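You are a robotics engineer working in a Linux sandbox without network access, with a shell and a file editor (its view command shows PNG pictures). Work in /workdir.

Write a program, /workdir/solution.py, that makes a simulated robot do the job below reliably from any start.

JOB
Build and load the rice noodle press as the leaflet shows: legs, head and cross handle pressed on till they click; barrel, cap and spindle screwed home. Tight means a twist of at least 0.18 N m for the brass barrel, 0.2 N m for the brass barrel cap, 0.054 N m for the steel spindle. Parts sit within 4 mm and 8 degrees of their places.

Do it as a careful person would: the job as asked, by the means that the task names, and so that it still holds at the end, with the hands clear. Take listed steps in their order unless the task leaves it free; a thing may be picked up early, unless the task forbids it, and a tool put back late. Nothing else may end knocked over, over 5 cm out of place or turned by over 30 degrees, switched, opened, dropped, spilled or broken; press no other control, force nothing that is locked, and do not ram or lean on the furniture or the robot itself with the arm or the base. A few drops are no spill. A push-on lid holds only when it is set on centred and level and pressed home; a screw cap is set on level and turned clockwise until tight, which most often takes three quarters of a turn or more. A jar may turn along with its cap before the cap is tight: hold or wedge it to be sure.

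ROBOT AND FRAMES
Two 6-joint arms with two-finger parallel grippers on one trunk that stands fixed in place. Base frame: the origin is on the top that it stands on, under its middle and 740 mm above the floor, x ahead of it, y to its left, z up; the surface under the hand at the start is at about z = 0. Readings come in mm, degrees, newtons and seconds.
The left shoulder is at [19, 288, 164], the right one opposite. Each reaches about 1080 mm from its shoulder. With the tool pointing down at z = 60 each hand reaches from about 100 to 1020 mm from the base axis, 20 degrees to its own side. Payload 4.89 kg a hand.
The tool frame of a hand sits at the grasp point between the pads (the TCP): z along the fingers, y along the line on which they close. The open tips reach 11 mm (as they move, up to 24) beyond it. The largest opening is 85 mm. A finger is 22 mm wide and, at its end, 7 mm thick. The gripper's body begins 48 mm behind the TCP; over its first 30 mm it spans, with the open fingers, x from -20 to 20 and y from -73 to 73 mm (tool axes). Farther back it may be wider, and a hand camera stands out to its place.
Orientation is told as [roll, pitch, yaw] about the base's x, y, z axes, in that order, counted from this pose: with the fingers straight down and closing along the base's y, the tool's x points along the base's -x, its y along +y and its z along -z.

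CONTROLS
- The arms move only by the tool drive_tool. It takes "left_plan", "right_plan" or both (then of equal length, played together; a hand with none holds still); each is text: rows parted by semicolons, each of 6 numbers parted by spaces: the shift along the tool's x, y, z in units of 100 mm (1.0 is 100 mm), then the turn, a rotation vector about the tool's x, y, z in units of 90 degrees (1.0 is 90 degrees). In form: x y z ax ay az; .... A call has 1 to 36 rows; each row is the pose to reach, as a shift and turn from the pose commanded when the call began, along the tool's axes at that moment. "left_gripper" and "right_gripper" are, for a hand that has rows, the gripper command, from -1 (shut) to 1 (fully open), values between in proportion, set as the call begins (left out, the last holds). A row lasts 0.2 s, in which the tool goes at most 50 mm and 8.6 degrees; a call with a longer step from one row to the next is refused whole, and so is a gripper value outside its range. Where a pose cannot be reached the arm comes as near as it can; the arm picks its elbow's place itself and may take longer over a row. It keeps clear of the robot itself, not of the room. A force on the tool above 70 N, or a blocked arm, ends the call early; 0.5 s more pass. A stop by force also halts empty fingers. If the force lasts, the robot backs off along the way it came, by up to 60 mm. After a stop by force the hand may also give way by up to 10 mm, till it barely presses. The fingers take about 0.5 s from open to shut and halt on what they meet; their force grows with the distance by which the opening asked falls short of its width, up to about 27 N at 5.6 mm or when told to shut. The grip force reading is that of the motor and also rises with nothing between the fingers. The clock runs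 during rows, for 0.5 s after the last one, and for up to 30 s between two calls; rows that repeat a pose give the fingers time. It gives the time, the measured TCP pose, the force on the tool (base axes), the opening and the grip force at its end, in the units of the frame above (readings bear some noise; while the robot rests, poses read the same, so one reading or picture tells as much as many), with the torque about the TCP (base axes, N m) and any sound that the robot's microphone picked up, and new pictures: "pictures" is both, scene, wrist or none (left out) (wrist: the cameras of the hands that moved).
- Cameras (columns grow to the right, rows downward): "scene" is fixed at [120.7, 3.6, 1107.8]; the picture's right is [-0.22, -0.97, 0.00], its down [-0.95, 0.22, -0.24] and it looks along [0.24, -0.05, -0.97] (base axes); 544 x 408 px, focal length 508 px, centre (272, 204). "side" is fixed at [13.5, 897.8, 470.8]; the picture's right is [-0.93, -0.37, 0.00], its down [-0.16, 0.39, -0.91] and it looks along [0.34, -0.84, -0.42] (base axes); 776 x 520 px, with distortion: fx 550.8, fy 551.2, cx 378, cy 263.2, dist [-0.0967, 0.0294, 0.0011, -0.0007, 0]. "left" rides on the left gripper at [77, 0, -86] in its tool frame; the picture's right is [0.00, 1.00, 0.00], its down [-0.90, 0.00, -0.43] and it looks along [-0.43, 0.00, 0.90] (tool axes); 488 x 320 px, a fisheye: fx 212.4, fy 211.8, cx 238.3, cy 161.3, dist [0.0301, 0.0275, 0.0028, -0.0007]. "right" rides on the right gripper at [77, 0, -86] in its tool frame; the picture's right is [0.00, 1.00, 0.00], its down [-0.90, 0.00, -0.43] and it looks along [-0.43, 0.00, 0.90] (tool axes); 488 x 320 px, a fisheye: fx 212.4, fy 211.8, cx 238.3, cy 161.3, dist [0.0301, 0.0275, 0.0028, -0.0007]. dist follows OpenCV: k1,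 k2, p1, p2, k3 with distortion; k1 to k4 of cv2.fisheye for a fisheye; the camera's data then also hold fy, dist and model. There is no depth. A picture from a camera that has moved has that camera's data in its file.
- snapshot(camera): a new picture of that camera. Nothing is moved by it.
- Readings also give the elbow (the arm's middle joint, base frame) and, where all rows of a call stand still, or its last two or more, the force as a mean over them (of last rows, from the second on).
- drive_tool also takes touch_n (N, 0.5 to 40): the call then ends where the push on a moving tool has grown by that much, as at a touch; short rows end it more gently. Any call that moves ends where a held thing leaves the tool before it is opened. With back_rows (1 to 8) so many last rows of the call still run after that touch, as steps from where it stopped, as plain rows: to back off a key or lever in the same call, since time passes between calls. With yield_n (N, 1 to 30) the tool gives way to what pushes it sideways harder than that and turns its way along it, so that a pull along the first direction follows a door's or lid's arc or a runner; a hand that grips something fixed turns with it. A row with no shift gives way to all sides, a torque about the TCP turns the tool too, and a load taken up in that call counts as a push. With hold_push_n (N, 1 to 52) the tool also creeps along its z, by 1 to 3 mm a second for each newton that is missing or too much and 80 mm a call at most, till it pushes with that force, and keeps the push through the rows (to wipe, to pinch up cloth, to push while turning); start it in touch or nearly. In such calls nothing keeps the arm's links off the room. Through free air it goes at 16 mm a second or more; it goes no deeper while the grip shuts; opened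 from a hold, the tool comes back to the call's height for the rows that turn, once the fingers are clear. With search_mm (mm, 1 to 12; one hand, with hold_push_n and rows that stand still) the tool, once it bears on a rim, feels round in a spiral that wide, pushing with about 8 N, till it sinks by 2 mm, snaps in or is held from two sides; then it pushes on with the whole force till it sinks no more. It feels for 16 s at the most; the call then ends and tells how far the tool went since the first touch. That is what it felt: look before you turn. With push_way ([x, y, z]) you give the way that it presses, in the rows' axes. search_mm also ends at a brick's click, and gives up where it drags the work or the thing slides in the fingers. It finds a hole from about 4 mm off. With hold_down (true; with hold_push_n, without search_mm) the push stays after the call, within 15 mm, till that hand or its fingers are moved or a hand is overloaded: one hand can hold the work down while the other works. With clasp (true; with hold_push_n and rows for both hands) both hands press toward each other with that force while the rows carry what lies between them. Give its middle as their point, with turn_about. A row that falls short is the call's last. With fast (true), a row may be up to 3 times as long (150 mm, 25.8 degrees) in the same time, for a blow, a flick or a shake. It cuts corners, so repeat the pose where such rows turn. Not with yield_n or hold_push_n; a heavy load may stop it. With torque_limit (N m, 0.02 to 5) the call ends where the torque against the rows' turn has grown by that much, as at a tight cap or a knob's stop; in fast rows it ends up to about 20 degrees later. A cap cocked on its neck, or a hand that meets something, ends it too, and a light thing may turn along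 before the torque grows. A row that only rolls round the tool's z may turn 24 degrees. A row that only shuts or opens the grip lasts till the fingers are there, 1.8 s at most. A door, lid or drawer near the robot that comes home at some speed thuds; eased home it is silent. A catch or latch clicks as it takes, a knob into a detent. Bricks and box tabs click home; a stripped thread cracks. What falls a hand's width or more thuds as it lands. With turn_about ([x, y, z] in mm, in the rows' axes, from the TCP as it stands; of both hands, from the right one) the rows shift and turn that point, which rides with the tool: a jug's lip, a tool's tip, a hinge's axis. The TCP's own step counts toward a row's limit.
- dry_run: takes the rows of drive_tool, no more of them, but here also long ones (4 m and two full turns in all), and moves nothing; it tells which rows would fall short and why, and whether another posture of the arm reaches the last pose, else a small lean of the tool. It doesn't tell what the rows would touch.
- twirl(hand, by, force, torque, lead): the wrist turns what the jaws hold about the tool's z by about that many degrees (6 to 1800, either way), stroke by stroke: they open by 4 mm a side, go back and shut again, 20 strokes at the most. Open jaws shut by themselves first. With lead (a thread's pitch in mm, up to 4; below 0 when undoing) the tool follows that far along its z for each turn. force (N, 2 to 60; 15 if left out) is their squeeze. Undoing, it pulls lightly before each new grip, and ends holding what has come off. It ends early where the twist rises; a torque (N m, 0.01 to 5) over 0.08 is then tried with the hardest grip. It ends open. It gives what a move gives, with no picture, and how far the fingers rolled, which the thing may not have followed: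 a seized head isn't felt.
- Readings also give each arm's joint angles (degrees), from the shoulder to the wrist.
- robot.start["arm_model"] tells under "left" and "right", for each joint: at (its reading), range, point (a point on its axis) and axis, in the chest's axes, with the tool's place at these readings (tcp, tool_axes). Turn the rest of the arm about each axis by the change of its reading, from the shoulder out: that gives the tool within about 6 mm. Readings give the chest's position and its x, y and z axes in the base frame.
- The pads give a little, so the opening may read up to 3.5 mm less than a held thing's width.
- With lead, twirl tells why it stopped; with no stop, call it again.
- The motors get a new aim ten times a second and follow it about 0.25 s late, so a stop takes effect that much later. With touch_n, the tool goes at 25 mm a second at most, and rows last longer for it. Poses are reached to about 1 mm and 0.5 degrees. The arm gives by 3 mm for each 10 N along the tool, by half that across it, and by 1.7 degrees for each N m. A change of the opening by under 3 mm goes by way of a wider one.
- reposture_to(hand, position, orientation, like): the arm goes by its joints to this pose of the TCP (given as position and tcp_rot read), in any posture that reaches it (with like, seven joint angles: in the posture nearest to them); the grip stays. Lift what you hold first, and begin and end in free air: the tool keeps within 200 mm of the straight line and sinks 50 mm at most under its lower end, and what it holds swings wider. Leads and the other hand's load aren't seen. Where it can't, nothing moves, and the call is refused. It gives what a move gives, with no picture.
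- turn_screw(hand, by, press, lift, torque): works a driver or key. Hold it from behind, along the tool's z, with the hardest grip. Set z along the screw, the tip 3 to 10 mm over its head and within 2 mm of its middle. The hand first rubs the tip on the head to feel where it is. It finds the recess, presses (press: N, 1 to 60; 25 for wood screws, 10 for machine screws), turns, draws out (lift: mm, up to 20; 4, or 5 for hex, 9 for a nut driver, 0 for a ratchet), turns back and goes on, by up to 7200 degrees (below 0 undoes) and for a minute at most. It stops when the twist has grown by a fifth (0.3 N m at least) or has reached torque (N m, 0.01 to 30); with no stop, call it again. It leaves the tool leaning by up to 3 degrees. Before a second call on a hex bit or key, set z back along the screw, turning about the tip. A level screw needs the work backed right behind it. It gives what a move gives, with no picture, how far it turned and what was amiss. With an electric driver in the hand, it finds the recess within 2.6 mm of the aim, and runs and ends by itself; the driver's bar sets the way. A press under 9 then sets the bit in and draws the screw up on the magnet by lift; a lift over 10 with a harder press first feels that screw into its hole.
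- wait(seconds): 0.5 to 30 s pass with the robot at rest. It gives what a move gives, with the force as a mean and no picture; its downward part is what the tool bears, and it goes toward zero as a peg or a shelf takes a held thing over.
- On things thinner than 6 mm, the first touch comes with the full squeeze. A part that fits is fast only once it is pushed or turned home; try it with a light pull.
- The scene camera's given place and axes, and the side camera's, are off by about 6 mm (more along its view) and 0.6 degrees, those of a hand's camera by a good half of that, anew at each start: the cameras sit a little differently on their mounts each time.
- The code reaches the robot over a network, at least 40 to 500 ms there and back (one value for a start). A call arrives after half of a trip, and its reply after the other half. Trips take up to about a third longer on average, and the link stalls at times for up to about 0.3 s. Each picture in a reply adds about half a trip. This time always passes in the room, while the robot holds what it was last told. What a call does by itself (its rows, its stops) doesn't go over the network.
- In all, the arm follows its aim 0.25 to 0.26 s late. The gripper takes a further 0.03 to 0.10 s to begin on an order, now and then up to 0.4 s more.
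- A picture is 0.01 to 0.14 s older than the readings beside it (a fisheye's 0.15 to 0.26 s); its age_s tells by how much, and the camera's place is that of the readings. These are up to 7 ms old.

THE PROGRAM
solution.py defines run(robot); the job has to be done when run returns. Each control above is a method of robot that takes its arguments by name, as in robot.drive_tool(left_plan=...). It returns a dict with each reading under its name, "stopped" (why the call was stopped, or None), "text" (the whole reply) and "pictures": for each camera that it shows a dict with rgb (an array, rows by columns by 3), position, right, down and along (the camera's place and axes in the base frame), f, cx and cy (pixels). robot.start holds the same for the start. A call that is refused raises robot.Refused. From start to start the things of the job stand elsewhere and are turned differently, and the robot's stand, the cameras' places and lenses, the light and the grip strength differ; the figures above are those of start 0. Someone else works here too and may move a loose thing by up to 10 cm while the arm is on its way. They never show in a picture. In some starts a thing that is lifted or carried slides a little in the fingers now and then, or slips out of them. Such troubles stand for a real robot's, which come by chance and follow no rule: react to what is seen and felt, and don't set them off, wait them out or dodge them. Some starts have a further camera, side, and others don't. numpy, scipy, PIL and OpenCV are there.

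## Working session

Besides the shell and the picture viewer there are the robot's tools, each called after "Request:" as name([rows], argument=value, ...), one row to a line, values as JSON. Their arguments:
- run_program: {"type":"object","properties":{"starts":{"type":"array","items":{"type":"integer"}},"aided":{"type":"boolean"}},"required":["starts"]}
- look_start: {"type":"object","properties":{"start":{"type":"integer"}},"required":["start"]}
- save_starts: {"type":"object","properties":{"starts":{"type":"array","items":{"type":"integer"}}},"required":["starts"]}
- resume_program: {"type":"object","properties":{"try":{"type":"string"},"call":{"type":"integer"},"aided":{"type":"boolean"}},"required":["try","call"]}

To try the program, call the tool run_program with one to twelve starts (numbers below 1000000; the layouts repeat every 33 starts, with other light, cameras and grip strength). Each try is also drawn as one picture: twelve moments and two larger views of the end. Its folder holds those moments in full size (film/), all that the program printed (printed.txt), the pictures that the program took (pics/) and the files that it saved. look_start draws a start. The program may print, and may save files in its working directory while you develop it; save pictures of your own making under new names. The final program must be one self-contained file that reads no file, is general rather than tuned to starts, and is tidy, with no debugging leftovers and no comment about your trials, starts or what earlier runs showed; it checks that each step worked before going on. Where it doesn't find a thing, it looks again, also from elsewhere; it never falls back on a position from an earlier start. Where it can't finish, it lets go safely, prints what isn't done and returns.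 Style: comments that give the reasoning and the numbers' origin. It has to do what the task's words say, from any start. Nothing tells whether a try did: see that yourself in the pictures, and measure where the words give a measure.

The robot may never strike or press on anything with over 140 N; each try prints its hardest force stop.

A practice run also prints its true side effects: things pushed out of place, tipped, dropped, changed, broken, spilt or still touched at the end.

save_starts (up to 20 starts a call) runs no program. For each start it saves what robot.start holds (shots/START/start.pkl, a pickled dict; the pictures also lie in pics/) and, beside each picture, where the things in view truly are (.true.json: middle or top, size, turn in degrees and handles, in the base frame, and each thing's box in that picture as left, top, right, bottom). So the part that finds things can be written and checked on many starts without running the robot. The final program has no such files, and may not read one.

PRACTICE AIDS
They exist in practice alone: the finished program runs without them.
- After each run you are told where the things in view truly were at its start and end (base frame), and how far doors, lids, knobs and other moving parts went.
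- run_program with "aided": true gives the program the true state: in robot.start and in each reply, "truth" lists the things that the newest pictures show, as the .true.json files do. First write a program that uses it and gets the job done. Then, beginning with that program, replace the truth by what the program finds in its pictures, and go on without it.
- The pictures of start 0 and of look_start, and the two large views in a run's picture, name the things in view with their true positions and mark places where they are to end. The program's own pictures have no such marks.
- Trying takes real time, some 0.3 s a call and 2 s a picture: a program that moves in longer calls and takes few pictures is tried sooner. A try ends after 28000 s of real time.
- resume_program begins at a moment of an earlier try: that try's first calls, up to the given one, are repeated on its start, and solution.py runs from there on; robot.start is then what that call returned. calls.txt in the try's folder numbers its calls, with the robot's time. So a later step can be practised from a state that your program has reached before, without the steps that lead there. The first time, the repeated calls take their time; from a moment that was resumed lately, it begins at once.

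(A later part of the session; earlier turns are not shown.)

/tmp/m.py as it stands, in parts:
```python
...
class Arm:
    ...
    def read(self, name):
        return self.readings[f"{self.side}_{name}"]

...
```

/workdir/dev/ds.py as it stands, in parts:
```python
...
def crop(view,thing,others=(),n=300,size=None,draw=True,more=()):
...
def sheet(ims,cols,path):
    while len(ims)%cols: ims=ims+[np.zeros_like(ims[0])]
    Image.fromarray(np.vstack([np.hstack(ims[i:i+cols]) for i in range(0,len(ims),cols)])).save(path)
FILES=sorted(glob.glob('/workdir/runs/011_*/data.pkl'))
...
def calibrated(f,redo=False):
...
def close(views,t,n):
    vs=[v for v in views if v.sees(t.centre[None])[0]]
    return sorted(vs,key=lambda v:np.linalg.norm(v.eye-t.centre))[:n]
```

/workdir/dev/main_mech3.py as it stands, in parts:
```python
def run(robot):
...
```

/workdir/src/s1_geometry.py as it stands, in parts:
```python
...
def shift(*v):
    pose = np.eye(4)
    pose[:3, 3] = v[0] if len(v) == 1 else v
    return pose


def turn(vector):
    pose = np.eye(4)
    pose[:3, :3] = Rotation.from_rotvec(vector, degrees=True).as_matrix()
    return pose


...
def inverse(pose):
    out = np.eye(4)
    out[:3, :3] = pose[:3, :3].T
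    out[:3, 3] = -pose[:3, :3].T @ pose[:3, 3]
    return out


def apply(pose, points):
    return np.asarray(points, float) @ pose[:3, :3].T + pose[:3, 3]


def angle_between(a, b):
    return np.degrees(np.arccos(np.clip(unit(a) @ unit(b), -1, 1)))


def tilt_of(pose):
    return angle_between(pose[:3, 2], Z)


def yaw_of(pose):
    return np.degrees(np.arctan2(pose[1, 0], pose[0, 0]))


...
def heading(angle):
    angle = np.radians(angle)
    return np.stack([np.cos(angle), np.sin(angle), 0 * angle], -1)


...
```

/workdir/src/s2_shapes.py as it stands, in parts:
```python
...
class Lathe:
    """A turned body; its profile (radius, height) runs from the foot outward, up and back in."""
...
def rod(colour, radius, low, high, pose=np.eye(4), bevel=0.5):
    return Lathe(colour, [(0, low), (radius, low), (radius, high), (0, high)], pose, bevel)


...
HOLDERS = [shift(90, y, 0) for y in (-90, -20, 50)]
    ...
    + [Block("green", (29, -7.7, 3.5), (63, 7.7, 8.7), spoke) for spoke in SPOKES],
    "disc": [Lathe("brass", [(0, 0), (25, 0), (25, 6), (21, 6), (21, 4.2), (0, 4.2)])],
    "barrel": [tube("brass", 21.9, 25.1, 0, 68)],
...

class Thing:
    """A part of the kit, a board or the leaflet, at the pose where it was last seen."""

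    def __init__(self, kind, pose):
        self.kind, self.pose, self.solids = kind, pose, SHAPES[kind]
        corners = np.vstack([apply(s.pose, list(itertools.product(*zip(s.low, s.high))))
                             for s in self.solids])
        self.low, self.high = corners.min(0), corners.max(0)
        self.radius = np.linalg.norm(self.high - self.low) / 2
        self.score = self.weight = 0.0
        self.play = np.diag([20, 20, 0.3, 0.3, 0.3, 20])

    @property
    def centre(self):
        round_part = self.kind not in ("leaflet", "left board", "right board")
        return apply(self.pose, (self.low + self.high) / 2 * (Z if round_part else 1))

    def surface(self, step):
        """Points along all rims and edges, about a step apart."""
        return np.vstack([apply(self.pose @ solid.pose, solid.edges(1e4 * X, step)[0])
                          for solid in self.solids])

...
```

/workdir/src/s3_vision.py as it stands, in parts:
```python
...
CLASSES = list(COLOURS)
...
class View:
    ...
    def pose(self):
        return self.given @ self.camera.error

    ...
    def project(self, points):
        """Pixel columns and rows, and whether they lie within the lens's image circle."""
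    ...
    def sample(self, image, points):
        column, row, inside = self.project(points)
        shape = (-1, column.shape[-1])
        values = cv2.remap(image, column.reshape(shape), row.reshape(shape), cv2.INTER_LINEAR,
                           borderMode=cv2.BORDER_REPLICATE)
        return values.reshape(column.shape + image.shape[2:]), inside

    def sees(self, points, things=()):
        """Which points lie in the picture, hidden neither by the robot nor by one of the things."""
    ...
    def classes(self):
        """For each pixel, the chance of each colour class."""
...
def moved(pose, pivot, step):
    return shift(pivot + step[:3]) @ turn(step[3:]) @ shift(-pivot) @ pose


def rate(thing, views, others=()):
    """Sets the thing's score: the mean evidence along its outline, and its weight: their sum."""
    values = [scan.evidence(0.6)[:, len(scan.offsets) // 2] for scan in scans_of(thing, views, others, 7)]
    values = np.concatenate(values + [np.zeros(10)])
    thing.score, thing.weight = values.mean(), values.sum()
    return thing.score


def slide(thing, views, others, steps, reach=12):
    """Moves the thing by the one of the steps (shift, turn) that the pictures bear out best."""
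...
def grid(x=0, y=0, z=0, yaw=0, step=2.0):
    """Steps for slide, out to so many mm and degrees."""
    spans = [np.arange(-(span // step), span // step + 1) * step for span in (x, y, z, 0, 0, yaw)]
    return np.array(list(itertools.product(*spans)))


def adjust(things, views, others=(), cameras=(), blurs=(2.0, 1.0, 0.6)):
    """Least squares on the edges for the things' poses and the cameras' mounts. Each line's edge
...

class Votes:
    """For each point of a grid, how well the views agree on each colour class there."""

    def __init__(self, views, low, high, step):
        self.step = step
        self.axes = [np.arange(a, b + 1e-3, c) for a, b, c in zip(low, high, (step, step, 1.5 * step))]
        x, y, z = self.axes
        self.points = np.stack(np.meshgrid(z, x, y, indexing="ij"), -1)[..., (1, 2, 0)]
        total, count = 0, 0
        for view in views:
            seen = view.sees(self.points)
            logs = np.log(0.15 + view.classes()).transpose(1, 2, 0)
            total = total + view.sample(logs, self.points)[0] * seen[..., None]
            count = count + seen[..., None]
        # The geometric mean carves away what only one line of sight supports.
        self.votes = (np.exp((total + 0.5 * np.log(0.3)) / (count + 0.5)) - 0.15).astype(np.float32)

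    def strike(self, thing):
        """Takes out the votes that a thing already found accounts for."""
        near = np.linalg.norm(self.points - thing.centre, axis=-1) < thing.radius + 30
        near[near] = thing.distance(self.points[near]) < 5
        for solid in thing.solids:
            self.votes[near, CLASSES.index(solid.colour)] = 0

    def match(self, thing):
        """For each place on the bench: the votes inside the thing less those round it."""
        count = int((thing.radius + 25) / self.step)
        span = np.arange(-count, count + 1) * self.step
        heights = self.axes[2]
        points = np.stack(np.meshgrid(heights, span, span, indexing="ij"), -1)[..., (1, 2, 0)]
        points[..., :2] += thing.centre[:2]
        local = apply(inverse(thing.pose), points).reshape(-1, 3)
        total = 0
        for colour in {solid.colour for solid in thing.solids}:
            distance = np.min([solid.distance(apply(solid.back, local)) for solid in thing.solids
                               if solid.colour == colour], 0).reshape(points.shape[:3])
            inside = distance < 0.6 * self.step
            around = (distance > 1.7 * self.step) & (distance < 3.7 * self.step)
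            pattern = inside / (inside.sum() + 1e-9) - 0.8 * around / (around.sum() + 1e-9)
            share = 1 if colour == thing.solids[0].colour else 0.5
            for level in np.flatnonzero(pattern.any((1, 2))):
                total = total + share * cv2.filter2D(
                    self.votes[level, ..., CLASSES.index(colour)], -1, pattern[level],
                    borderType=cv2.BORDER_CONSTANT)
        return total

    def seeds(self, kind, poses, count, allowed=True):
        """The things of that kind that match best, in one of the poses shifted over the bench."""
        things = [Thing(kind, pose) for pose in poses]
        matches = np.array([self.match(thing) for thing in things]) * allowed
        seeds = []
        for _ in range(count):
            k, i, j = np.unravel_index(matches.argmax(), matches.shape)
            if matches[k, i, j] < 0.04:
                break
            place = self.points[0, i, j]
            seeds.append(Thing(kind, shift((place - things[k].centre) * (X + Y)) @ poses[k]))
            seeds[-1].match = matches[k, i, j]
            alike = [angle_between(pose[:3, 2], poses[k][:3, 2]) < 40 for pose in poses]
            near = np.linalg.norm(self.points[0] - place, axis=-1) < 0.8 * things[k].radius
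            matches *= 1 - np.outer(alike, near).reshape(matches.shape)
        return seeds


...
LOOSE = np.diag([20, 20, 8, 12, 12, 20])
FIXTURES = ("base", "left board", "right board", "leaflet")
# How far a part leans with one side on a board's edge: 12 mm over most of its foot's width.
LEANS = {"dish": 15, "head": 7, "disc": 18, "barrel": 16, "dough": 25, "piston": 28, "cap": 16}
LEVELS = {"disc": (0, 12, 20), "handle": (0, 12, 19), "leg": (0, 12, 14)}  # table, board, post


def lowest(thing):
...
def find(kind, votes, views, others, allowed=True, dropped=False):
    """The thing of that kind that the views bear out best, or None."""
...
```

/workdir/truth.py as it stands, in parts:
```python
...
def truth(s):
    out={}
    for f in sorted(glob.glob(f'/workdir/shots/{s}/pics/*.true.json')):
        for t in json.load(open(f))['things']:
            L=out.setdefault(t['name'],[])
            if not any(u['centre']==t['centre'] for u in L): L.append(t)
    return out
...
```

```bash
cd /workdir && cat > /tmp/c.py <<'E'
exec(open('/workdir/dev/ds.py').read())
import cProfile,pstats
views,cams,things=calibrated(FILES[3])
vs=[v for v in views if v.tag=='survey']
V=Votes(vs,(40,-640,3),(660,620,75),4)
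got=[t for t in things if t.kind in('base','left board','right board')]
cProfile.run("find('head',V,vs,got);find('spindle',V,vs,got)",'/tmp/p'); pstats.Stats('/tmp/p').sort_stats('cumtime').print_stats(22)
ims=[]
for k in (3,5):
    views,cams,things=calibrated(FILES[k]); t=[t for t in things if t.kind=='spindle'][0]; print(t.truth)
    for v in close([v for v in views if v.tag=='survey'],t,4):
        ims.append(crop(v,t,n=170,size=110,draw=False)); rgb=v.rgb
        pal=np.array([(60,140,90),(220,180,120),(0,70,0),(255,220,0),(130,50,20),(255,255,255),(100,180,130),(0,0,0)],np.float32); v.rgb=np.einsum('khw,kc->hwc',v.classes(),pal).copy(); ims.append(crop(v,t,n=170,size=110,draw=False))
sheet(ims,8,'/tmp/a.png')
E
OMP_NUM_THREADS=1 python3 /tmp/c.py | grep -v '^$' | cut -c1-150
```

```text
Mon Dec 21 18:01:20 2026    /tmp/p
         3708136 function calls (3686464 primitive calls) in 32.522 seconds
   Ordered by: cumulative time
   List reduced from 259 to 22 due to restriction <22>
   ncalls  tottime  percall  cumtime  percall filename:lineno(function)
        1    0.000    0.000   32.522   32.522 {built-in method builtins.exec}
        1    0.000    0.000   32.521   32.521 <string>:1(<module>)
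        2    0.001    0.001   32.521   16.261 mod:784(find)
      148    0.020    0.000   17.511    0.118 mod:576(scans_of)
      602    0.572    0.001   17.466    0.029 mod:536(__init__)
        2    0.111    0.055   12.383    6.191 mod:702(seeds)
       80    0.182    0.002   12.162    0.152 mod:680(match)
       20    0.002    0.000   10.883    0.544 mod:755(refine)
      602    0.485    0.001   10.054    0.017 mod:385(outline)
64175/42503    0.094    0.000    8.530    0.000 {built-in method builtins.sorted}
       65    0.001    0.000    8.465    0.130 mod:790(<lambda>)
       65    0.351    0.005    8.464    0.130 mod:595(slide)
       21    0.148    0.007    8.126    0.387 mod:612(adjust)
      170    3.408    0.020    6.458    0.038 mod:223(distance)
     2390    0.769    0.000    5.983    0.003 mod:373(first_hit)
    67209    4.314    0.000    4.314    0.000 {method 'reduce' of 'numpy.ufunc' objects}
      620    4.046    0.007    4.046    0.007 {filter2D}
     1872    0.975    0.001    2.960    0.002 mod:251(edges)
       21    0.002    0.000    2.751    0.131 mod:587(rate)
     1170    0.975    0.001    2.682    0.002 mod:285(edges)
      722    0.098    0.000    2.424    0.003 mod:488(sees)
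{'name': 'steel spindle', 'centre': [449.0, -285.0, 44.0], 'size': [23.0, 23.0, 64.0], 'yaw': -156.0, 'tilt': 0, 'foot_top_z': [12.0, 76.0]}
{'name': 'steel spindle', 'centre': [499.0, -372.0, 10.0], 'size': [23.0, 23.0, 64.0], 'yaw': -133.0, 'tilt': 81, 'foot_top_z': [-9.0, 28.0]}
```

View /tmp/a.png

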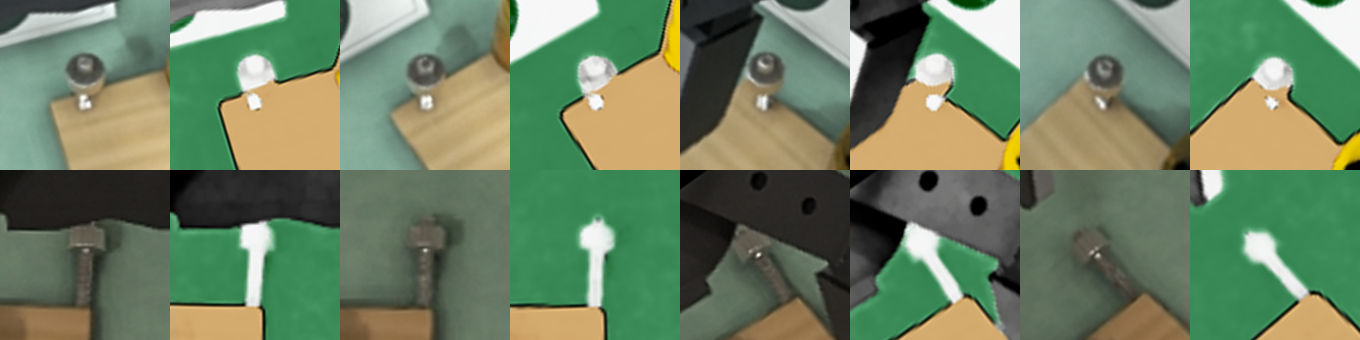

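```bash
cd /workdir && cat runs/0*/log.txt 2>/dev/null | grep '>>' | sed 's/[0-9.]\+/N/g' | sort | uniq -c | sort -rn | cut -c1-330 | head -40; tail -30 runs/024_start0/notes.txt | cut -c1-200; cat dev/main_mech3.py
```

```text
    156     >> ['taken']
     21     >> ['heard: snap']
     19     >> ['heard: snap, snap']
     15     >> ['heard: pop']
     14     >> ['heard: pop, pop']
      7     >> ['heard: pop, snap']
      7     >> ['heard: pop, pop, pop']
      6     >> ['heard: snap', "stopped in row N (left hand): the force on the tool changed by as much as was asked; the commanded pose now lies on the row's line, as far along as the tool got"]
      6     >> ["stopped in row N (right hand): the force on the tool changed by as much as was asked; the commanded pose now lies on the row's line, as far along as the tool got"]
      5     >> ["stopped in row N (left hand): the force on the tool changed by as much as was asked; the commanded pose now lies on the row's line, as far along as the tool got"]
      4     >> ['stopped in row N (right hand): the held thing left the tool; the commanded pose is now the measured one']
      4     >> ['right hand out of reach, approached as far as the arm can: row N (row N: the arm would meet the other arm; short by N mm and N degrees)']
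      3     >> ['heard: snap, snap, snap']
      3     >> ['heard: snap, pop']
      2     >> ['heard: snap', "stopped in row N (right hand): the force on the tool changed by as much as was asked; the commanded pose now lies on the row's line, as far along as the tool got"]
      2     >> ['heard: pop, pop, snap']
      2     >> ['heard: pop, pop, pop', 'stopped in row N (right hand): the torque grew by the amount asked; the commanded pose is now the measured one']
      1     >> ['the right forearm leant on something, up to N N', 'stops so far: N', 'stopped in row N (right hand): the arm was blocked; the commanded pose is now the measured one']
      1     >> ['the right forearm leant on something, up to N N', 'stops so far: N', 'stopped in row N (right hand): the arm was blocked (forearm on something outside); the commanded pose is now the measured one']
      1     >> ['the right forearm leant on something, up to N N', 'hardest press of base, trunk or arm so far: N N', 'stops so far: N', 'stopped in row N (right hand): the arm was blocked; the commanded pose is now the measured one']
      1     >> ['the right forearm leant on something, up to N N', 'hardest press of base, trunk or arm so far: N N', 'stops so far: N', 'stopped in row N (right hand): the arm was blocked (forearm on something outside); the commanded pose is now the measured one']
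      1     >> ['stops so far: N', "stopped in row N (left hand): the arm was blocked (arm near the robot's body); the commanded pose is now the measured one"]
      1     >> ['heard: thud']
      1     >> ['heard: snap, snap, snap, snap']
      1     >> ['heard: snap, snap, snap, snap', "stopped in row N (right hand): the force on the tool changed by as much as was asked; the commanded pose now lies on the row's line, as far along as the tool got"]
      1     >> ['heard: snap', 'fingers rolled: N', 'strokes: N', 'stopped: it has come off its thread and is still held']
      1     >> ['heard: pop, snap, pop']
      1     >> ['heard: pop, snap', 'fingers rolled: N', 'strokes: N', 'stopped: it has come off its thread and is still held']
      1     >> ['heard: pop, snap', "stopped in row N (right hand): the force on the tool changed by as much as was asked; the commanded pose now lies on the row's line, as far along as the tool got"]
      1     >> ['heard: pop, pop, snap, snap', "stopped in row N (right hand): the force on the tool changed by as much as was asked; the commanded pose now lies on the row's line, as far along as the tool got"]
      1     >> ['heard: pop, pop, pop, pop']
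      1     >> ['heard: pop, pop, pop', "stopped in row N (right hand): the force on the tool changed by as much as was asked; the commanded pose now lies on the row's line, as far along as the tool got"]
      1     >> ['heard: pop, pop', 'fingers rolled: N', 'strokes: N', 'stopped: it has come off its thread and is still held']
      1     >> ['heard: pop, pop', "stopped in row N (right hand): the force on the tool changed by as much as was asked; the commanded pose now lies on the row's line, as far along as the tool got"]
      1     >> ['heard: pop, pop', "stopped in row N (left hand): the force on the tool changed by as much as was asked; the commanded pose now lies on the row's line, as far along as the tool got"]
      1     >> ["left hand out of reach, approached as far as the arm can: row N (row N: the arm would meet the robot's body; short by N mm and N degrees)", 'stops so far: N']
tight -71.9 [-0.4, 0.1, -0.7] [-0.04, 0.0, 0.07]  [(-167.0, 0, [148.0, 211.0]), (-93.0, 0, [0.0, 21.0])]
tight -68.8 [-0.9, 0.0, 0.1] [0.03, -0.02, -0.04]  [(-164.0, 0, [148.0, 211.0]), (-93.0, 0, [0.0, 21.0])]
tight -65.8 [0.3, -0.9, -0.4] [0.0, -0.01, -0.01]  [(-161.0, 0, [148.0, 211.0]), (-93.0, 0, [0.0, 21.0])]
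tight -62.8 [1.0, 0.2, 0.7] [0.02, -0.03, -0.04]  [(-158.0, 0, [148.0, 211.0]), (-93.0, 0, [0.0, 21.0])]
tight -59.9 [0.0, -1.3, -0.1] [0.01, -0.04, -0.06]  [(-155.0, 0, [148.0, 211.0]), (-93.0, 0, [0.0, 21.0])]
tight -56.8 [1.1, -0.3, -0.7] [-0.01, 0.01, -0.07]  [(-152.0, 0, [148.0, 212.0]), (-93.0, 0, [0.0, 21.0])]
tight -53.8 [1.1, -0.3, -0.8] [0.0, 0.0, -0.02]  [(-149.0, 0, [148.0, 212.0]), (-93.0, 0, [0.0, 21.0])]
tight -56.6 [0.3, -0.3, -0.3] [0.01, -0.01, 0.03]  [(-151.0, 0, [148.0, 212.0]), (-93.0, 0, [0.0, 21.0])]
tight -59.7 [-0.3, -1.7, 0.6] [-0.1, 0.02, 0.06]  [(-155.0, 0, [148.0, 211.0]), (-93.0, 0, [0.0, 21.0])]
tight -62.7 [0.2, -0.4, -0.3] [0.0, 0.02, 0.05]  [(-157.0, 0, [148.0, 211.0]), (-93.0, 0, [0.0, 21.0])]
tight -65.6 [-0.1, -0.5, 0.6] [0.02, 0.0, 0.07]  [(-160.0, 0, [148.0, 211.0]), (-93.0, 0, [0.0, 21.0])]
tight -68.6 [-0.3, -0.9, -0.6] [0.0, 0.0, 0.05]  [(-163.0, 0, [148.0, 211.0]), (-93.0, 0, [0.0, 21.0])]
tight -71.5 [0.3, -0.7, 0.1] [-0.02, 0.01, 0.08]  [(-166.0, 0, [148.0, 211.0]), (-93.0, 0, [0.0, 21.0])]
tight -74.7 [0.1, -1.2, -2.9] [-0.02, 0.03, 0.16]  [(-170.0, 0, [148.0, 212.0]), (-93.0, 0, [0.0, 21.0])]
tight -77.3 [-0.1, -0.9, -0.9] [-0.03, 0.04, 0.21]  [(-171.0, 0, [149.0, 212.0]), (-93.0, 0, [0.0, 21.0])]
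 [(-164.0, 0, [148.0, 211.0])]
yaw 90 9.1
SLIP cross handle 0.2 [(-81.0, 90, [8.0, 38.0])]
yaw 90 9.1
handle touch [318.9, 8.4, 239.0] heard: snap [(177.0, 90, [189.0, 253.0])]
handle push [319.2, 8.1, 238.6] [1.1, 2.9, 4.1] heard: pop, pop [(177.0, 90, [189.0, 252.0])]
handle push [319.7, 8.5, 238.4] [0.3, 2.8, 10.8] heard: snap [(177.0, 90, [188.0, 252.0])]
handle push [319.7, 8.8, 238.4] [0.4, -0.1, 18.2] heard: snap [(177.0, 90, [188.0, 252.0])]
 [(50.0, 33, [-6.0, 31.0])]
eye touch [400.1, 5.7, 106.4] heard: snap
   up 
eye touch [282.2, 79.5, 106.7] 
   up 
eye touch [275.2, -58.2, 106.3] 
   up 
def run(robot):
    room,L,R=mk(robot)
    R.travel(tool_pose([420,-400,260]))
    pick(L,'wooden piston',16,41,60)
    P=over(L,154+16+tip_reach(41)); r=L.line(shift(0,0,-25)@P,0.08,touch_n=3); note('piston touch',L.read('position'),H(r),TR(L,'wooden piston'))
    r=L.set_opening(52); L.line(shift(0,0,60)@L.aim,0.5,pictures='wrist'); note(H(r),TR(L,'wooden piston'))
    L.travel(tool_pose([420,400,260]))
    pick(R,'brass barrel cap',3,60,78)
    P=over(R,154+3+tip_reach(60),80); r=R.line(shift(0,0,-20)@P,0.05,touch_n=3); note('cap touch',R.read('position'),H(r),TR(R,'brass barrel cap'))
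    screw(R,'brass barrel cap',60,0.28)
    r=R.set_opening(76); R.line(shift(0,0,60)@R.aim,0.5,pictures='wrist'); note(H(r),TR(R,'brass barrel cap'))
    pick(R,'steel spindle',38,22,42)
    P=over(R,168+38+tip_reach(22),80); r=R.line(shift(0,0,-30)@P,0.05,touch_n=3); note('spindle touch',R.read('position'),H(r),TR(R,'steel spindle'))
    screw(R,'steel spindle',22,0.08,30); tighten(R,'steel spindle',8,-3); tighten(R,'steel spindle',8,3)
    r=R.set_opening(40); R.line(shift(0,0,60)@R.aim,0.5,pictures='wrist'); t=TR(R,'steel spindle'); note(H(r),t)
    top=t[0][2][1]
    pick(R,'cross handle',2,22,42,90)
    P=over(R,top+2+tip_reach(22),-3); r=R.line(shift(0,0,-25)@P,0.05,touch_n=3); note('handle touch',R.read('position'),H(r),TR(R,'cross handle'))
    for f in (6,12,18):
        r=R.drive([R.aim]*6,hold_push_n=f); note('handle push',R.read('position'),R.read('contact_force'),H(r),TR(R,'cross handle'))
    r=R.set_opening(42); R.line(shift(0,0,60)@R.aim,0.5,pictures='wrist'); note(H(r),TR(R,'cross handle'))
    R.travel(tool_pose([420,-400,300]))
    eyes(L)
```

```bash
cd /workdir && cat > /tmp/c.py <<'E'
exec(open('/workdir/dev/ds.py').read())
D=[calibrated(f) for f in FILES]
def test(kind,shape):
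    SHAPES[kind]=shape; out=[];sc=[]
    for views,cams,things in D:
        T=[t for t in things if t.kind==kind][0]
        if T.truth['tilt']>0: continue
        oth=[t for t in things if t is not T and t.truth['tilt']<1]
        for vs in (close([v for v in views if v.tag=='survey'],T,4),close(views,T,3)):
            t=Thing(kind,shift(0,0,round(T.pose[2,3])-T.pose[2,3])@T.pose); t.play=LOOSE; z=t.pose[2,3]; adjust([t],vs,oth); out.append((t.pose[2,3]-z,tilt_of(t.pose),rate(t,vs,oth)))
    o=np.array(out); return 'dz',o[::2,0].mean().round(1),o[1::2,0].mean().round(1),'sd',o[:,0].std().round(1),'tilt',o[::2,1].mean().round(1),o[1::2,1].mean().round(1),'s',o[:,2].mean().round(2)
for R,H,r,h in ((46,18,33,2),(45.8,18,33,1),(46,18,34,2),(45.5,18,33.5,1),(46.4,18,33,1.5),(46,19,33,2)):
    print((R,H,r,h),*test('dish',[Lathe('pale',[(0,0),(r+1,0),(R,H),(r,h),(0,h)],bevel=0)]))
print(*test('dish',[Lathe("pale", [(0, 0), (33.5, 0), (46.2, 18.4), (44.6, 18.4), (32.8, 2), (0, 2)])]))
for p,b in (([(0, 0), (25, 0), (25, 6), (21, 6), (21, 4.2), (0, 4.2)],.5),([(0, 0), (25, 0), (25, 6), (0, 6)],.5),([(0, 0), (25.2, 0), (25.2, 6), (0, 6)],1.2)):
    print(p,*test('disc',[Lathe('brass',p,bevel=b)]))
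E
OMP_NUM_THREADS=1 python3 /tmp/c.py
```

```text
(46, 18, 33, 2) dz 3.2 1.0 sd 1.4 tilt 4.0 1.9 s 0.87
(45.8, 18, 33, 1) dz 3.9 1.3 sd 1.6 tilt 4.3 2.1 s 0.84
(46, 18, 34, 2) dz 2.6 1.2 sd 1.0 tilt 3.0 1.5 s 0.92
(45.5, 18, 33.5, 1) dz 4.0 1.6 sd 1.5 tilt 4.3 2.1 s 0.84
(46.4, 18, 33, 1.5) dz 2.6 0.9 sd 1.1 tilt 3.7 1.5 s 0.91
(46, 19, 33, 2) dz 2.5 0.1 sd 1.5 tilt 4.3 2.0 s 0.85
dz 4.1 1.4 sd 1.7 tilt 3.8 1.8 s 0.69
[(0, 0), (25, 0), (25, 6), (21, 6), (21, 4.2), (0, 4.2)] dz 2.3 0.0 sd 1.3 tilt 4.5 3.0 s 0.48
[(0, 0), (25, 0), (25, 6), (0, 6)] dz 2.1 0.4 sd 1.3 tilt 6.1 1.7 s 0.93
[(0, 0), (25.2, 0), (25.2, 6), (0, 6)] dz 2.4 0.5 sd 1.5 tilt 6.4 1.9 s 0.94
```

```bash
cd /workdir && python3 - <<'E'
s=open('/workdir/src/s2_shapes.py').read()
s=s.replace('''[Lathe("pale", [(0, 0), (33.5, 0), (46.2, 18.4), (44.6, 18.4), (32.8, 2), (0, 2)])]''','''[Lathe("pale", [(0, 0), (35, 0), (46.3, 18), (34, 2), (0, 2)], bevel=0)]''')
s=s.replace('''[Lathe("brass", [(0, 0), (25, 0), (25, 6), (21, 6), (21, 4.2), (0, 4.2)])]''','''[rod("brass", 25.1, 0, 6, bevel=0.8)]''')
s=s.replace('''        self.score = self.weight = 0.0
        self.play = np.diag([20, 20, 0.3, 0.3, 0.3, 20])
''','''        self.score = self.weight = 0.0  # how well the pictures bear the pose out
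        self.play = FLAT
        self.views = []  # those that show it where it is now
''')
s=s.replace('''class Thing:''','''FIXTURES = ("base", "left board", "right board", "leaflet")
FLAT = np.diag([20, 20, 0.3, 0.3, 0.3, 20])  # the play of a thing that stands on a known level
LOOSE = np.diag([20, 20, 8, 12, 12, 20])


class Thing:''')
s=s.replace('''        round_part = self.kind not in ("leaflet", "left board", "right board")
        return apply(self.pose, (self.low + self.high) / 2 * (Z if round_part else 1))''','''        return apply(self.pose, (self.low + self.high) / 2 * (1 if self.kind == "leaflet" else Z))''')
open('/workdir/src/s2_shapes.py','w').write(s)

s=open('/workdir/src/s3_vision.py').read()
a=s.index('class Votes:')
s=s[:a]+'''class Votes:
    """For each point of a grid, how well the views agree on each colour class there."""

    def __init__(self, views, low, high, step):
        self.step = step
        x, y, self.heights = map(np.arange, low, high, (step, step, 1.5 * step))
        self.points = np.stack(np.meshgrid(self.heights, x, y, indexing="ij"), -1)[..., (1, 2, 0)]
        total, count = 0, 0
        for view in views:
            seen = view.sees(self.points)[..., None]
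            logs = np.log(0.15 + view.classes()).transpose(1, 2, 0)
            total, count = total + view.sample(logs, self.points)[0] * seen, count + seen
        # The geometric mean carves away what only one line of sight supports.
        votes = np.exp((total + 0.5 * np.log(0.25)) / (count + 0.5)) - 0.15
        self.votes = dict(zip(CLASSES, np.moveaxis(votes, -1, 0).astype(np.float32)))

    def strike(self, thing):
        """Takes out the votes that a thing already found accounts for."""
        near = np.linalg.norm(self.points - thing.centre, axis=-1) < thing.radius + 30
        near[near] = thing.distance(self.points[near]) < 5
        for solid in thing.solids:
            self.votes[solid.colour][near] = 0

    def match(self, thing):
        """For each place on the bench: the votes inside the thing less those round it."""
        span = self.step * np.arange(-(thing.radius // self.step) - 4, thing.radius // self.step + 5)
        points = np.stack(np.meshgrid(self.heights, span, span, indexing="ij"), -1)[..., (1, 2, 0)]
        points[..., :2] += thing.centre[:2]
        colour, total = thing.solids[-1 if thing.kind == "handle" else 0].colour, 0
        distance = thing.distance(points, 3.7 * self.step)
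        inside = distance < 0.6 * self.step
        around = (distance > 1.7 * self.step) & (distance < 3.7 * self.step)
        around &= inside.any((1, 2), keepdims=True)
        pattern = inside / (inside.sum() + 1e-9) - around / (around.sum() + 1e-9)
        for level in np.flatnonzero(pattern.any((1, 2))):
            total = total + cv2.filter2D(self.votes[colour][level], -1, pattern[level],
                                         borderType=cv2.BORDER_CONSTANT)
        return total

    def seeds(self, kind, poses, allowed):
        """Things of that kind in one of the poses, shifted over the bench; best matches first."""
        things = [Thing(kind, pose) for pose in poses]
        matches = np.array([self.match(thing) for thing in things]) * allowed
        for _ in range(10):
            k, i, j = np.unravel_index(matches.argmax(), matches.shape)
            if matches[k, i, j] < 0.04:
                return
            place = self.points[0, i, j]
            yield Thing(kind, shift((place - things[k].centre) * (X + Y)) @ poses[k])
            alike = [angle_between(pose[:3, 2], poses[k][:3, 2]) < 40 for pose in poses]
            near = np.linalg.norm(self.points[0] - place, axis=-1) < 0.8 * things[k].radius
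            matches *= 1 - np.outer(alike, near).reshape(matches.shape)


# How far a part leans with one side on a board's edge: 12 mm over most of its foot's width.
LEANS = {"dish": 15, "head": 7, "disc": 18, "barrel": 16, "dough": 25, "piston": 28, "cap": 16}
POST_LEVELS = {"disc": 20, "handle": 19, "leg": 14}
ROLLERS = ("barrel", "dough", "piston", "leg", "spindle")
FAIR_SCORE = 0.4  # a true fit scores 0.5 to 1.4, one on some other thing 0.3 at the most


def levels_of(kind):
    return (0,) if kind in FIXTURES else {0, 12, POST_LEVELS.get(kind, 0)}


def lowest(thing):
    return thing.surface(4.0)[:, 2].min()


def resting_poses(kind, fallen=False):
    """The ways a thing can rest on the bench; one that has fallen may lie any way up."""
    if kind in FIXTURES:
        return [turn(yaw * Z) for yaw in ((0,) if kind == "base" else range(-24, 25, 4))]
    yaws = {"head": range(0, 120, 8), "handle": range(0, 180, 12)}.get(kind, (0,))
    turns = [turn(yaw * Z) for yaw in yaws]
    if fallen and kind in ("dish", "head", "cap", "handle", "spindle"):
        turns += [upright @ turn(180 * X) for upright in turns]
    if kind in ROLLERS or kind == "handle" and fallen:
        # The spindle lies on its knob and its tip, 9 degrees off the level.
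        turns += [turn(yaw * Z) @ turn((81 if kind == "spindle" else 90) * X)
                  for yaw in range(0, 360 if kind in ("spindle", "handle") else 180, 15)]
    return [shift(0, 0, level - lowest(Thing(kind, pose))) @ pose for pose in turns
            for level in (levels_of(kind) if tilt_of(pose) < 1 else (0, 12))]


def nearest_views(thing, views, count):
    probes = thing.centre + 0.4 * thing.radius * np.array([X, -X, Y, -Y, 0 * Z])
    views = [view for view in views if view.sees(probes).sum() >= 3]
    return sorted(views, key=lambda view: np.linalg.norm(view.eye - thing.centre))[:count]


def refine(thing, views, others, blurs=(2.0, 1.0, 0.6)):
    """Fits a thing on the bench. One that may stand flat there is fitted so, which is finer."""
    thing.play = FLAT if thing.kind in FIXTURES else LOOSE
    adjust([thing], views, others, blurs=blurs)
    rate(thing, views, others)
    if thing.kind in FIXTURES or tilt_of(thing.pose) > 12:
        return
    for level in sorted(levels_of(thing.kind), key=lambda level: abs(level - thing.pose[2, 3]))[:2]:
        flat = Thing(thing.kind, shift(*thing.centre[:2], level) @ turn(yaw_of(thing.pose) * Z))
        adjust([flat], views, others, blurs=blurs[-2:])
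        boards = [other for other in others if "board" in other.kind]
        sunk = level == 0 and any(b.distance(flat.surface(4.0)).min() < -2.5 for b in boards)
        borne = level == 0 or any(b.distance(flat.pose[None, :3, 3])[0] < 6 for b in boards)
        if borne and not sunk and rate(flat, views, others) > 0.85 * thing.score:
            thing.pose, thing.play, thing.score, thing.weight = flat.pose, FLAT, flat.score, flat.weight
            return


def variants(seed):
    """What the colours don't tell apart: the base's turn, a part's lean or which end is which."""
    steps = [0 * Z]
    if seed.kind == "base":
        steps = [yaw * Z for yaw in range(0, 120, 8)]
    elif seed.kind in LEANS and abs(seed.pose[2, 2]) > 0.9:
        steps += [LEANS[seed.kind] * heading(angle) for angle in range(0, 360, 45)]
    elif seed.kind in ROLLERS and abs(seed.pose[2, 2]) < 0.5:
        steps += [yaw * Z for yaw in (-12, 12) + (180,) * (seed.kind == "spindle")]
    return [Thing(seed.kind, moved(seed.pose, seed.centre, np.r_[0, 0, 0, step])) for step in steps]


def fit_from(seed, views, others):
    """The best fit near a seed that rests on something, or None."""
    near, fixture = nearest_views(seed, views, 4), seed.kind in FIXTURES
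    steps = grid(10, 10, 0, 4) if fixture else grid(6, 6, 6, 4 * (seed.kind in ("head", "handle")))
    tries = sorted(variants(seed), key=lambda thing: -slide(thing, near[:2], others, steps))[:2]
    for thing in tries:
        refine(thing, near, others, (4.0,) * fixture + (2.0, 1.0, 0.6))
        thing.views = list(views)
    return max((thing for thing in tries if -4 < lowest(thing) < 24),
               key=lambda thing: thing.weight, default=None)


def find(kind, votes, views, others, allowed=True, fallen=False):
    """The thing of that kind that the views bear out best, or None. After a fair fit, only
    other postures at the same place are still tried."""
    best = None
    for seed in votes.seeds(kind, resting_poses(kind, fallen), allowed):
        fair = best is not None and best.score > FAIR_SCORE + 0.15
        if fair and (kind in FIXTURES or np.linalg.norm(seed.centre - best.centre) > 15):
            continue
        thing = fit_from(seed, views, others)
        if thing is not None and thing.score > FAIR_SCORE \\
                and (best is None or thing.weight > best.weight):
            best = thing
    return best


def table_edges(views):
    """The y of the table's right and left edges: where its colour ends along most of its depth."""
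    votes = Votes(views, (130, -860, 0), (450, 860, 1), 5)
    green = np.percentile((votes.votes["table"] + votes.votes["sheen"])[0], 70, axis=0) > 0.3
    y = votes.points[0, 0, :, 1][ndimage.binary_opening(green, np.ones(4))]
    return y.min(initial=-530.0), y.max(initial=530.0)
'''
open('/workdir/src/s3_vision.py','w').write(s)
E
cat > /tmp/b.py <<'E'
exec(open('/workdir/dev/ds.py').read())
for k in map(int,sys.argv[1:]):
    views,cams,things=calibrated(FILES[k]); 
    vs=[v for v in views if v.tag=='survey']
    lo,hi=table_edges(vs); print(FILES[k],lo,hi)
    V=Votes(vs,(40,lo,3),(660,hi,76),4); got=[]
    x,y=V.points[0,...,0],V.points[0,...,1]
    t0=time.time(); W=Votes(vs,(400,-480,10),(760,480,270),12); L=find('leaflet',W,vs,[])
    T=[t for t in things if t.kind=='leaflet'][0]
    print('  leaflet %.1fs'%(time.time()-t0),L and ((L.pose-T.pose)[:3,3],yaw_of(L.pose)-yaw_of(T.pose),L.score)); L=L or T
    l=apply(inverse(L.pose),V.points[0]); ok=~((l[...,0]>0)&(abs(l[...,1])<210))&(y<hi-15)&(y>lo+15)&(np.hypot(x-60,abs(y)-420)>80)&(np.hypot(x,y)>70)
    for kind in 'base,left board,right board,head,dish,barrel,cap,disc,handle,piston,dough,spindle'.split(','):
        t0=time.time(); b=find(kind,V,vs,got,ok&({'left board':y>0,'right board':y<0}.get(kind,True))); T=[t for t in things if t.kind==kind][0]
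        if not b: print(kind,'NONE'); continue
        tc=np.array(T.truth['centre']); err=np.linalg.norm((b.centre-(tc if kind!='head' else T.centre))[:2])
        bad=err>1.8 or abs(b.centre[2]-tc[2])>1.5 or abs(min(tilt_of(b.pose),180-tilt_of(b.pose))-T.truth['tilt'])>2.5
        print('  %s %.0fs s%.2f'%(kind,time.time()-t0,b.score)+(' ERR %.1f dz %.1f tilt %.0f/%d'%(err,b.centre[2]-tc[2],tilt_of(b.pose),T.truth['tilt']) if bad else ''),end=';')
        got.append(b); V.strike(b)
        if kind=='left board':
            for h in HOLDERS:
                t=Thing('leg',b.pose@h@shift(0,0,14)); n=nearest_views(t,vs,4); adjust([t],n,got); print('leg %.2f'%rate(t,n,got),end=';'); got.append(t); V.strike(t)
    print()
E
(OMP_NUM_THREADS=1 python3 /tmp/b.py 0 1 2 3 > /tmp/o1 2>&1 & OMP_NUM_THREADS=1 python3 /tmp/b.py 4 5 6 7 >/tmp/o2 2>&1; wait; cat /tmp/o1 /tmp/o2)
```

```text
/workdir/runs/011_start34/data.pkl -855.0 530.0
  leaflet 1.2s (array([ 4.45, -0.91,  0.35]), -0.1429018523690715, 1.4742149352381952)
  base 3s s0.69;  left board 3s s1.14;leg 0.59;leg 0.58;leg 0.64;  right board 4s s1.33;  head 29s s0.53;  dish 1s s0.91 ERR 2.0 dz 0.2 tilt 0/0;  barrel 2s s1.02;  cap 1s s1.09;  disc 1s s0.93;  handle 3s s1.02;  piston 2s s1.30;  dough 4s s1.34;  spindle 3s s0.80;
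/workdir/runs/011_start40/data.pkl -585.0 625.0
  leaflet 1.3s (array([ 3.08, -0.  ,  0.33]), 0.04012007773149895, 1.4491967428580557)
  base 3s s0.71;  left board 4s s1.10;leg 0.59;leg 0.61;leg 0.60;  right board 4s s1.40;  head 22s s0.51;  dish 1s s1.03;  barrel 4s s0.90;  cap 1s s0.95;  disc 1s s0.79;  handle 2s s0.99;  piston 3s s1.01;  dough 4s s1.42;  spindle 2s s0.93;
/workdir/runs/011_start41/data.pkl -580.0 625.0
  leaflet 1.1s (array([ 3.11, -0.34,  0.35]), 0.1652316417973836, 1.4678509669857365)
  base 3s s0.71;  left board 3s s1.08;leg 0.55;leg 0.66;leg 0.53;  right board 3s s1.36;  head 11s s0.65;  dish 1s s1.02 ERR 1.2 dz 3.2 tilt 3/0;  barrel 4s s1.02 ERR 1.9 dz -1.3 tilt 91/90;  cap 1s s0.94;  disc 1s s0.90 ERR 1.9 dz 2.9 tilt 15/0;  handle 3s s1.03;  piston 3s s1.24;  dough 3s s1.28;  spindle 3s s0.81;
/workdir/runs/011_start44/data.pkl -860.0 530.0
  leaflet 0.8s (array([2.92, 0.34, 0.35]), -0.5008994314803663, 1.4603762805000342)
  base 3s s0.75;  left board 3s s1.13;leg 0.60;leg 0.66;leg 0.58;  right board 2s s1.24;  head 6s s0.59 ERR 0.2 dz -2.9 tilt 8/8;  dish 1s s0.93 ERR 1.7 dz 2.2 tilt 8/10;  barrel 4s s0.91;  cap 1s s0.89;  disc 1s s1.04;  handle 2s s1.02;  piston 3s s1.41;  dough 4s s1.25;  spindle 3s s0.72;
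/workdir/runs/011_start49/data.pkl -630.0 575.0
  leaflet 1.2s (array([ 3.33, -0.47,  0.26]), 0.2728663309590902, 1.4507826503003893)
  base 3s s0.81;  left board 3s s1.18;leg 0.68;leg 0.69;leg 0.68;  right board 3s s1.32;  head 16s s0.57;  dish 2s s1.11 ERR 0.9 dz 3.2 tilt 5/0;  barrel 6s s0.96;  cap 1s s1.04;  disc 1s s0.84 ERR 1.8 dz 1.1 tilt 13/0;  handle 2s s1.07;  piston 3s s1.30;  dough 3s s1.26;  spindle 2s s0.70;
/workdir/runs/011_start53/data.pkl -635.0 620.0
  leaflet 1.0s (array([ 3.94, -0.64,  0.32]), 0.4563570124813232, 1.3948666594322192)
  base 3s s0.70;  left board 4s s1.22;leg 0.68;leg 0.68;leg 0.64;  right board 3s s1.34;  head 16s s0.59;  dish 1s s0.78;  barrel 5s s0.89;  cap 1s s0.97;  disc 1s s0.97 ERR 1.2 dz 4.1 tilt 5/0;  handle 3s s1.05;  piston 3s s1.33;  dough 4s s1.01;  spindle 3s s0.95;
/workdir/runs/011_start55/data.pkl -740.0 530.0
  leaflet 0.6s (array([3.79, 0.16, 0.29]), 0.0450703551458318, 1.4674096810311745)
  base 2s s0.71;  left board 3s s1.15;leg 0.65;leg 0.53;leg 0.63;  right board 3s s1.30;  head 8s s0.71 ERR 0.4 dz 1.6 tilt 8/8;  dish 1s s0.90 ERR 2.2 dz 0.3 tilt 0/0;  barrel 5s s0.89;  cap 2s s0.94;  disc 1s s0.85 ERR 2.8 dz 4.7 tilt 17/0;  handle 2s s1.06;  piston 2s s1.27 ERR 0.8 dz -1.9 tilt 34/36;  dough 4s s1.51;  spindle 2s s0.73;
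/workdir/runs/011_start57/data.pkl -580.0 620.0
  leaflet 1.0s (array([ 3.72, -0.45,  0.34]), -0.15028036378081477, 1.3948596697356608)
  base 3s s0.78;  left board 3s s1.10;leg 0.66;leg 0.61;leg 0.60;  right board 3s s1.30;  head 29s s0.53 ERR 1.2 dz -3.9 tilt 9/9;  dish 1s s1.01 ERR 1.8 dz 3.1 tilt 3/0;  barrel 5s s1.33 ERR 0.7 dz 1.4 tilt 87/90;  cap 2s s0.90;  disc 1s s0.93 ERR 213.9 dz -8.0 tilt 0/0;  handle 3s s0.95;  piston 3s s1.25;  dough 3s s1.36;  spindle 2s s0.90;
```

```bash
cd /workdir && cat > /tmp/c.py <<'E'
exec(open('/workdir/dev/ds.py').read())
ims=[]
pal=np.array([(60,140,90),(220,180,120),(0,70,0),(255,220,0),(130,50,20),(255,255,255),(100,180,230),(0,0,0)],np.float32)
for k in (0,3,6):
    views,cams,things=calibrated(FILES[k]); v=views[0]; w=[v for v in views if v.side=='left'][0]
    im=np.clip(v.rgb-6,0,255).astype(np.uint8)
    for y in range(-500,-900,-50):
        c,r,_=v.project(np.array([[350.,y,0]])); cv2.circle(im,(int(c[0]),int(r[0])),2,(255,0,0),-1)
    ims+=[im,np.einsum('khw,kc->hwc',v.classes(),pal).astype(np.uint8),np.clip(w.rgb-6,0,255).astype(np.uint8)]
sheet(ims,3,'/tmp/a.png')
E
OMP_NUM_THREADS=1 python3 /tmp/c.py
```

```text
(no output)
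```

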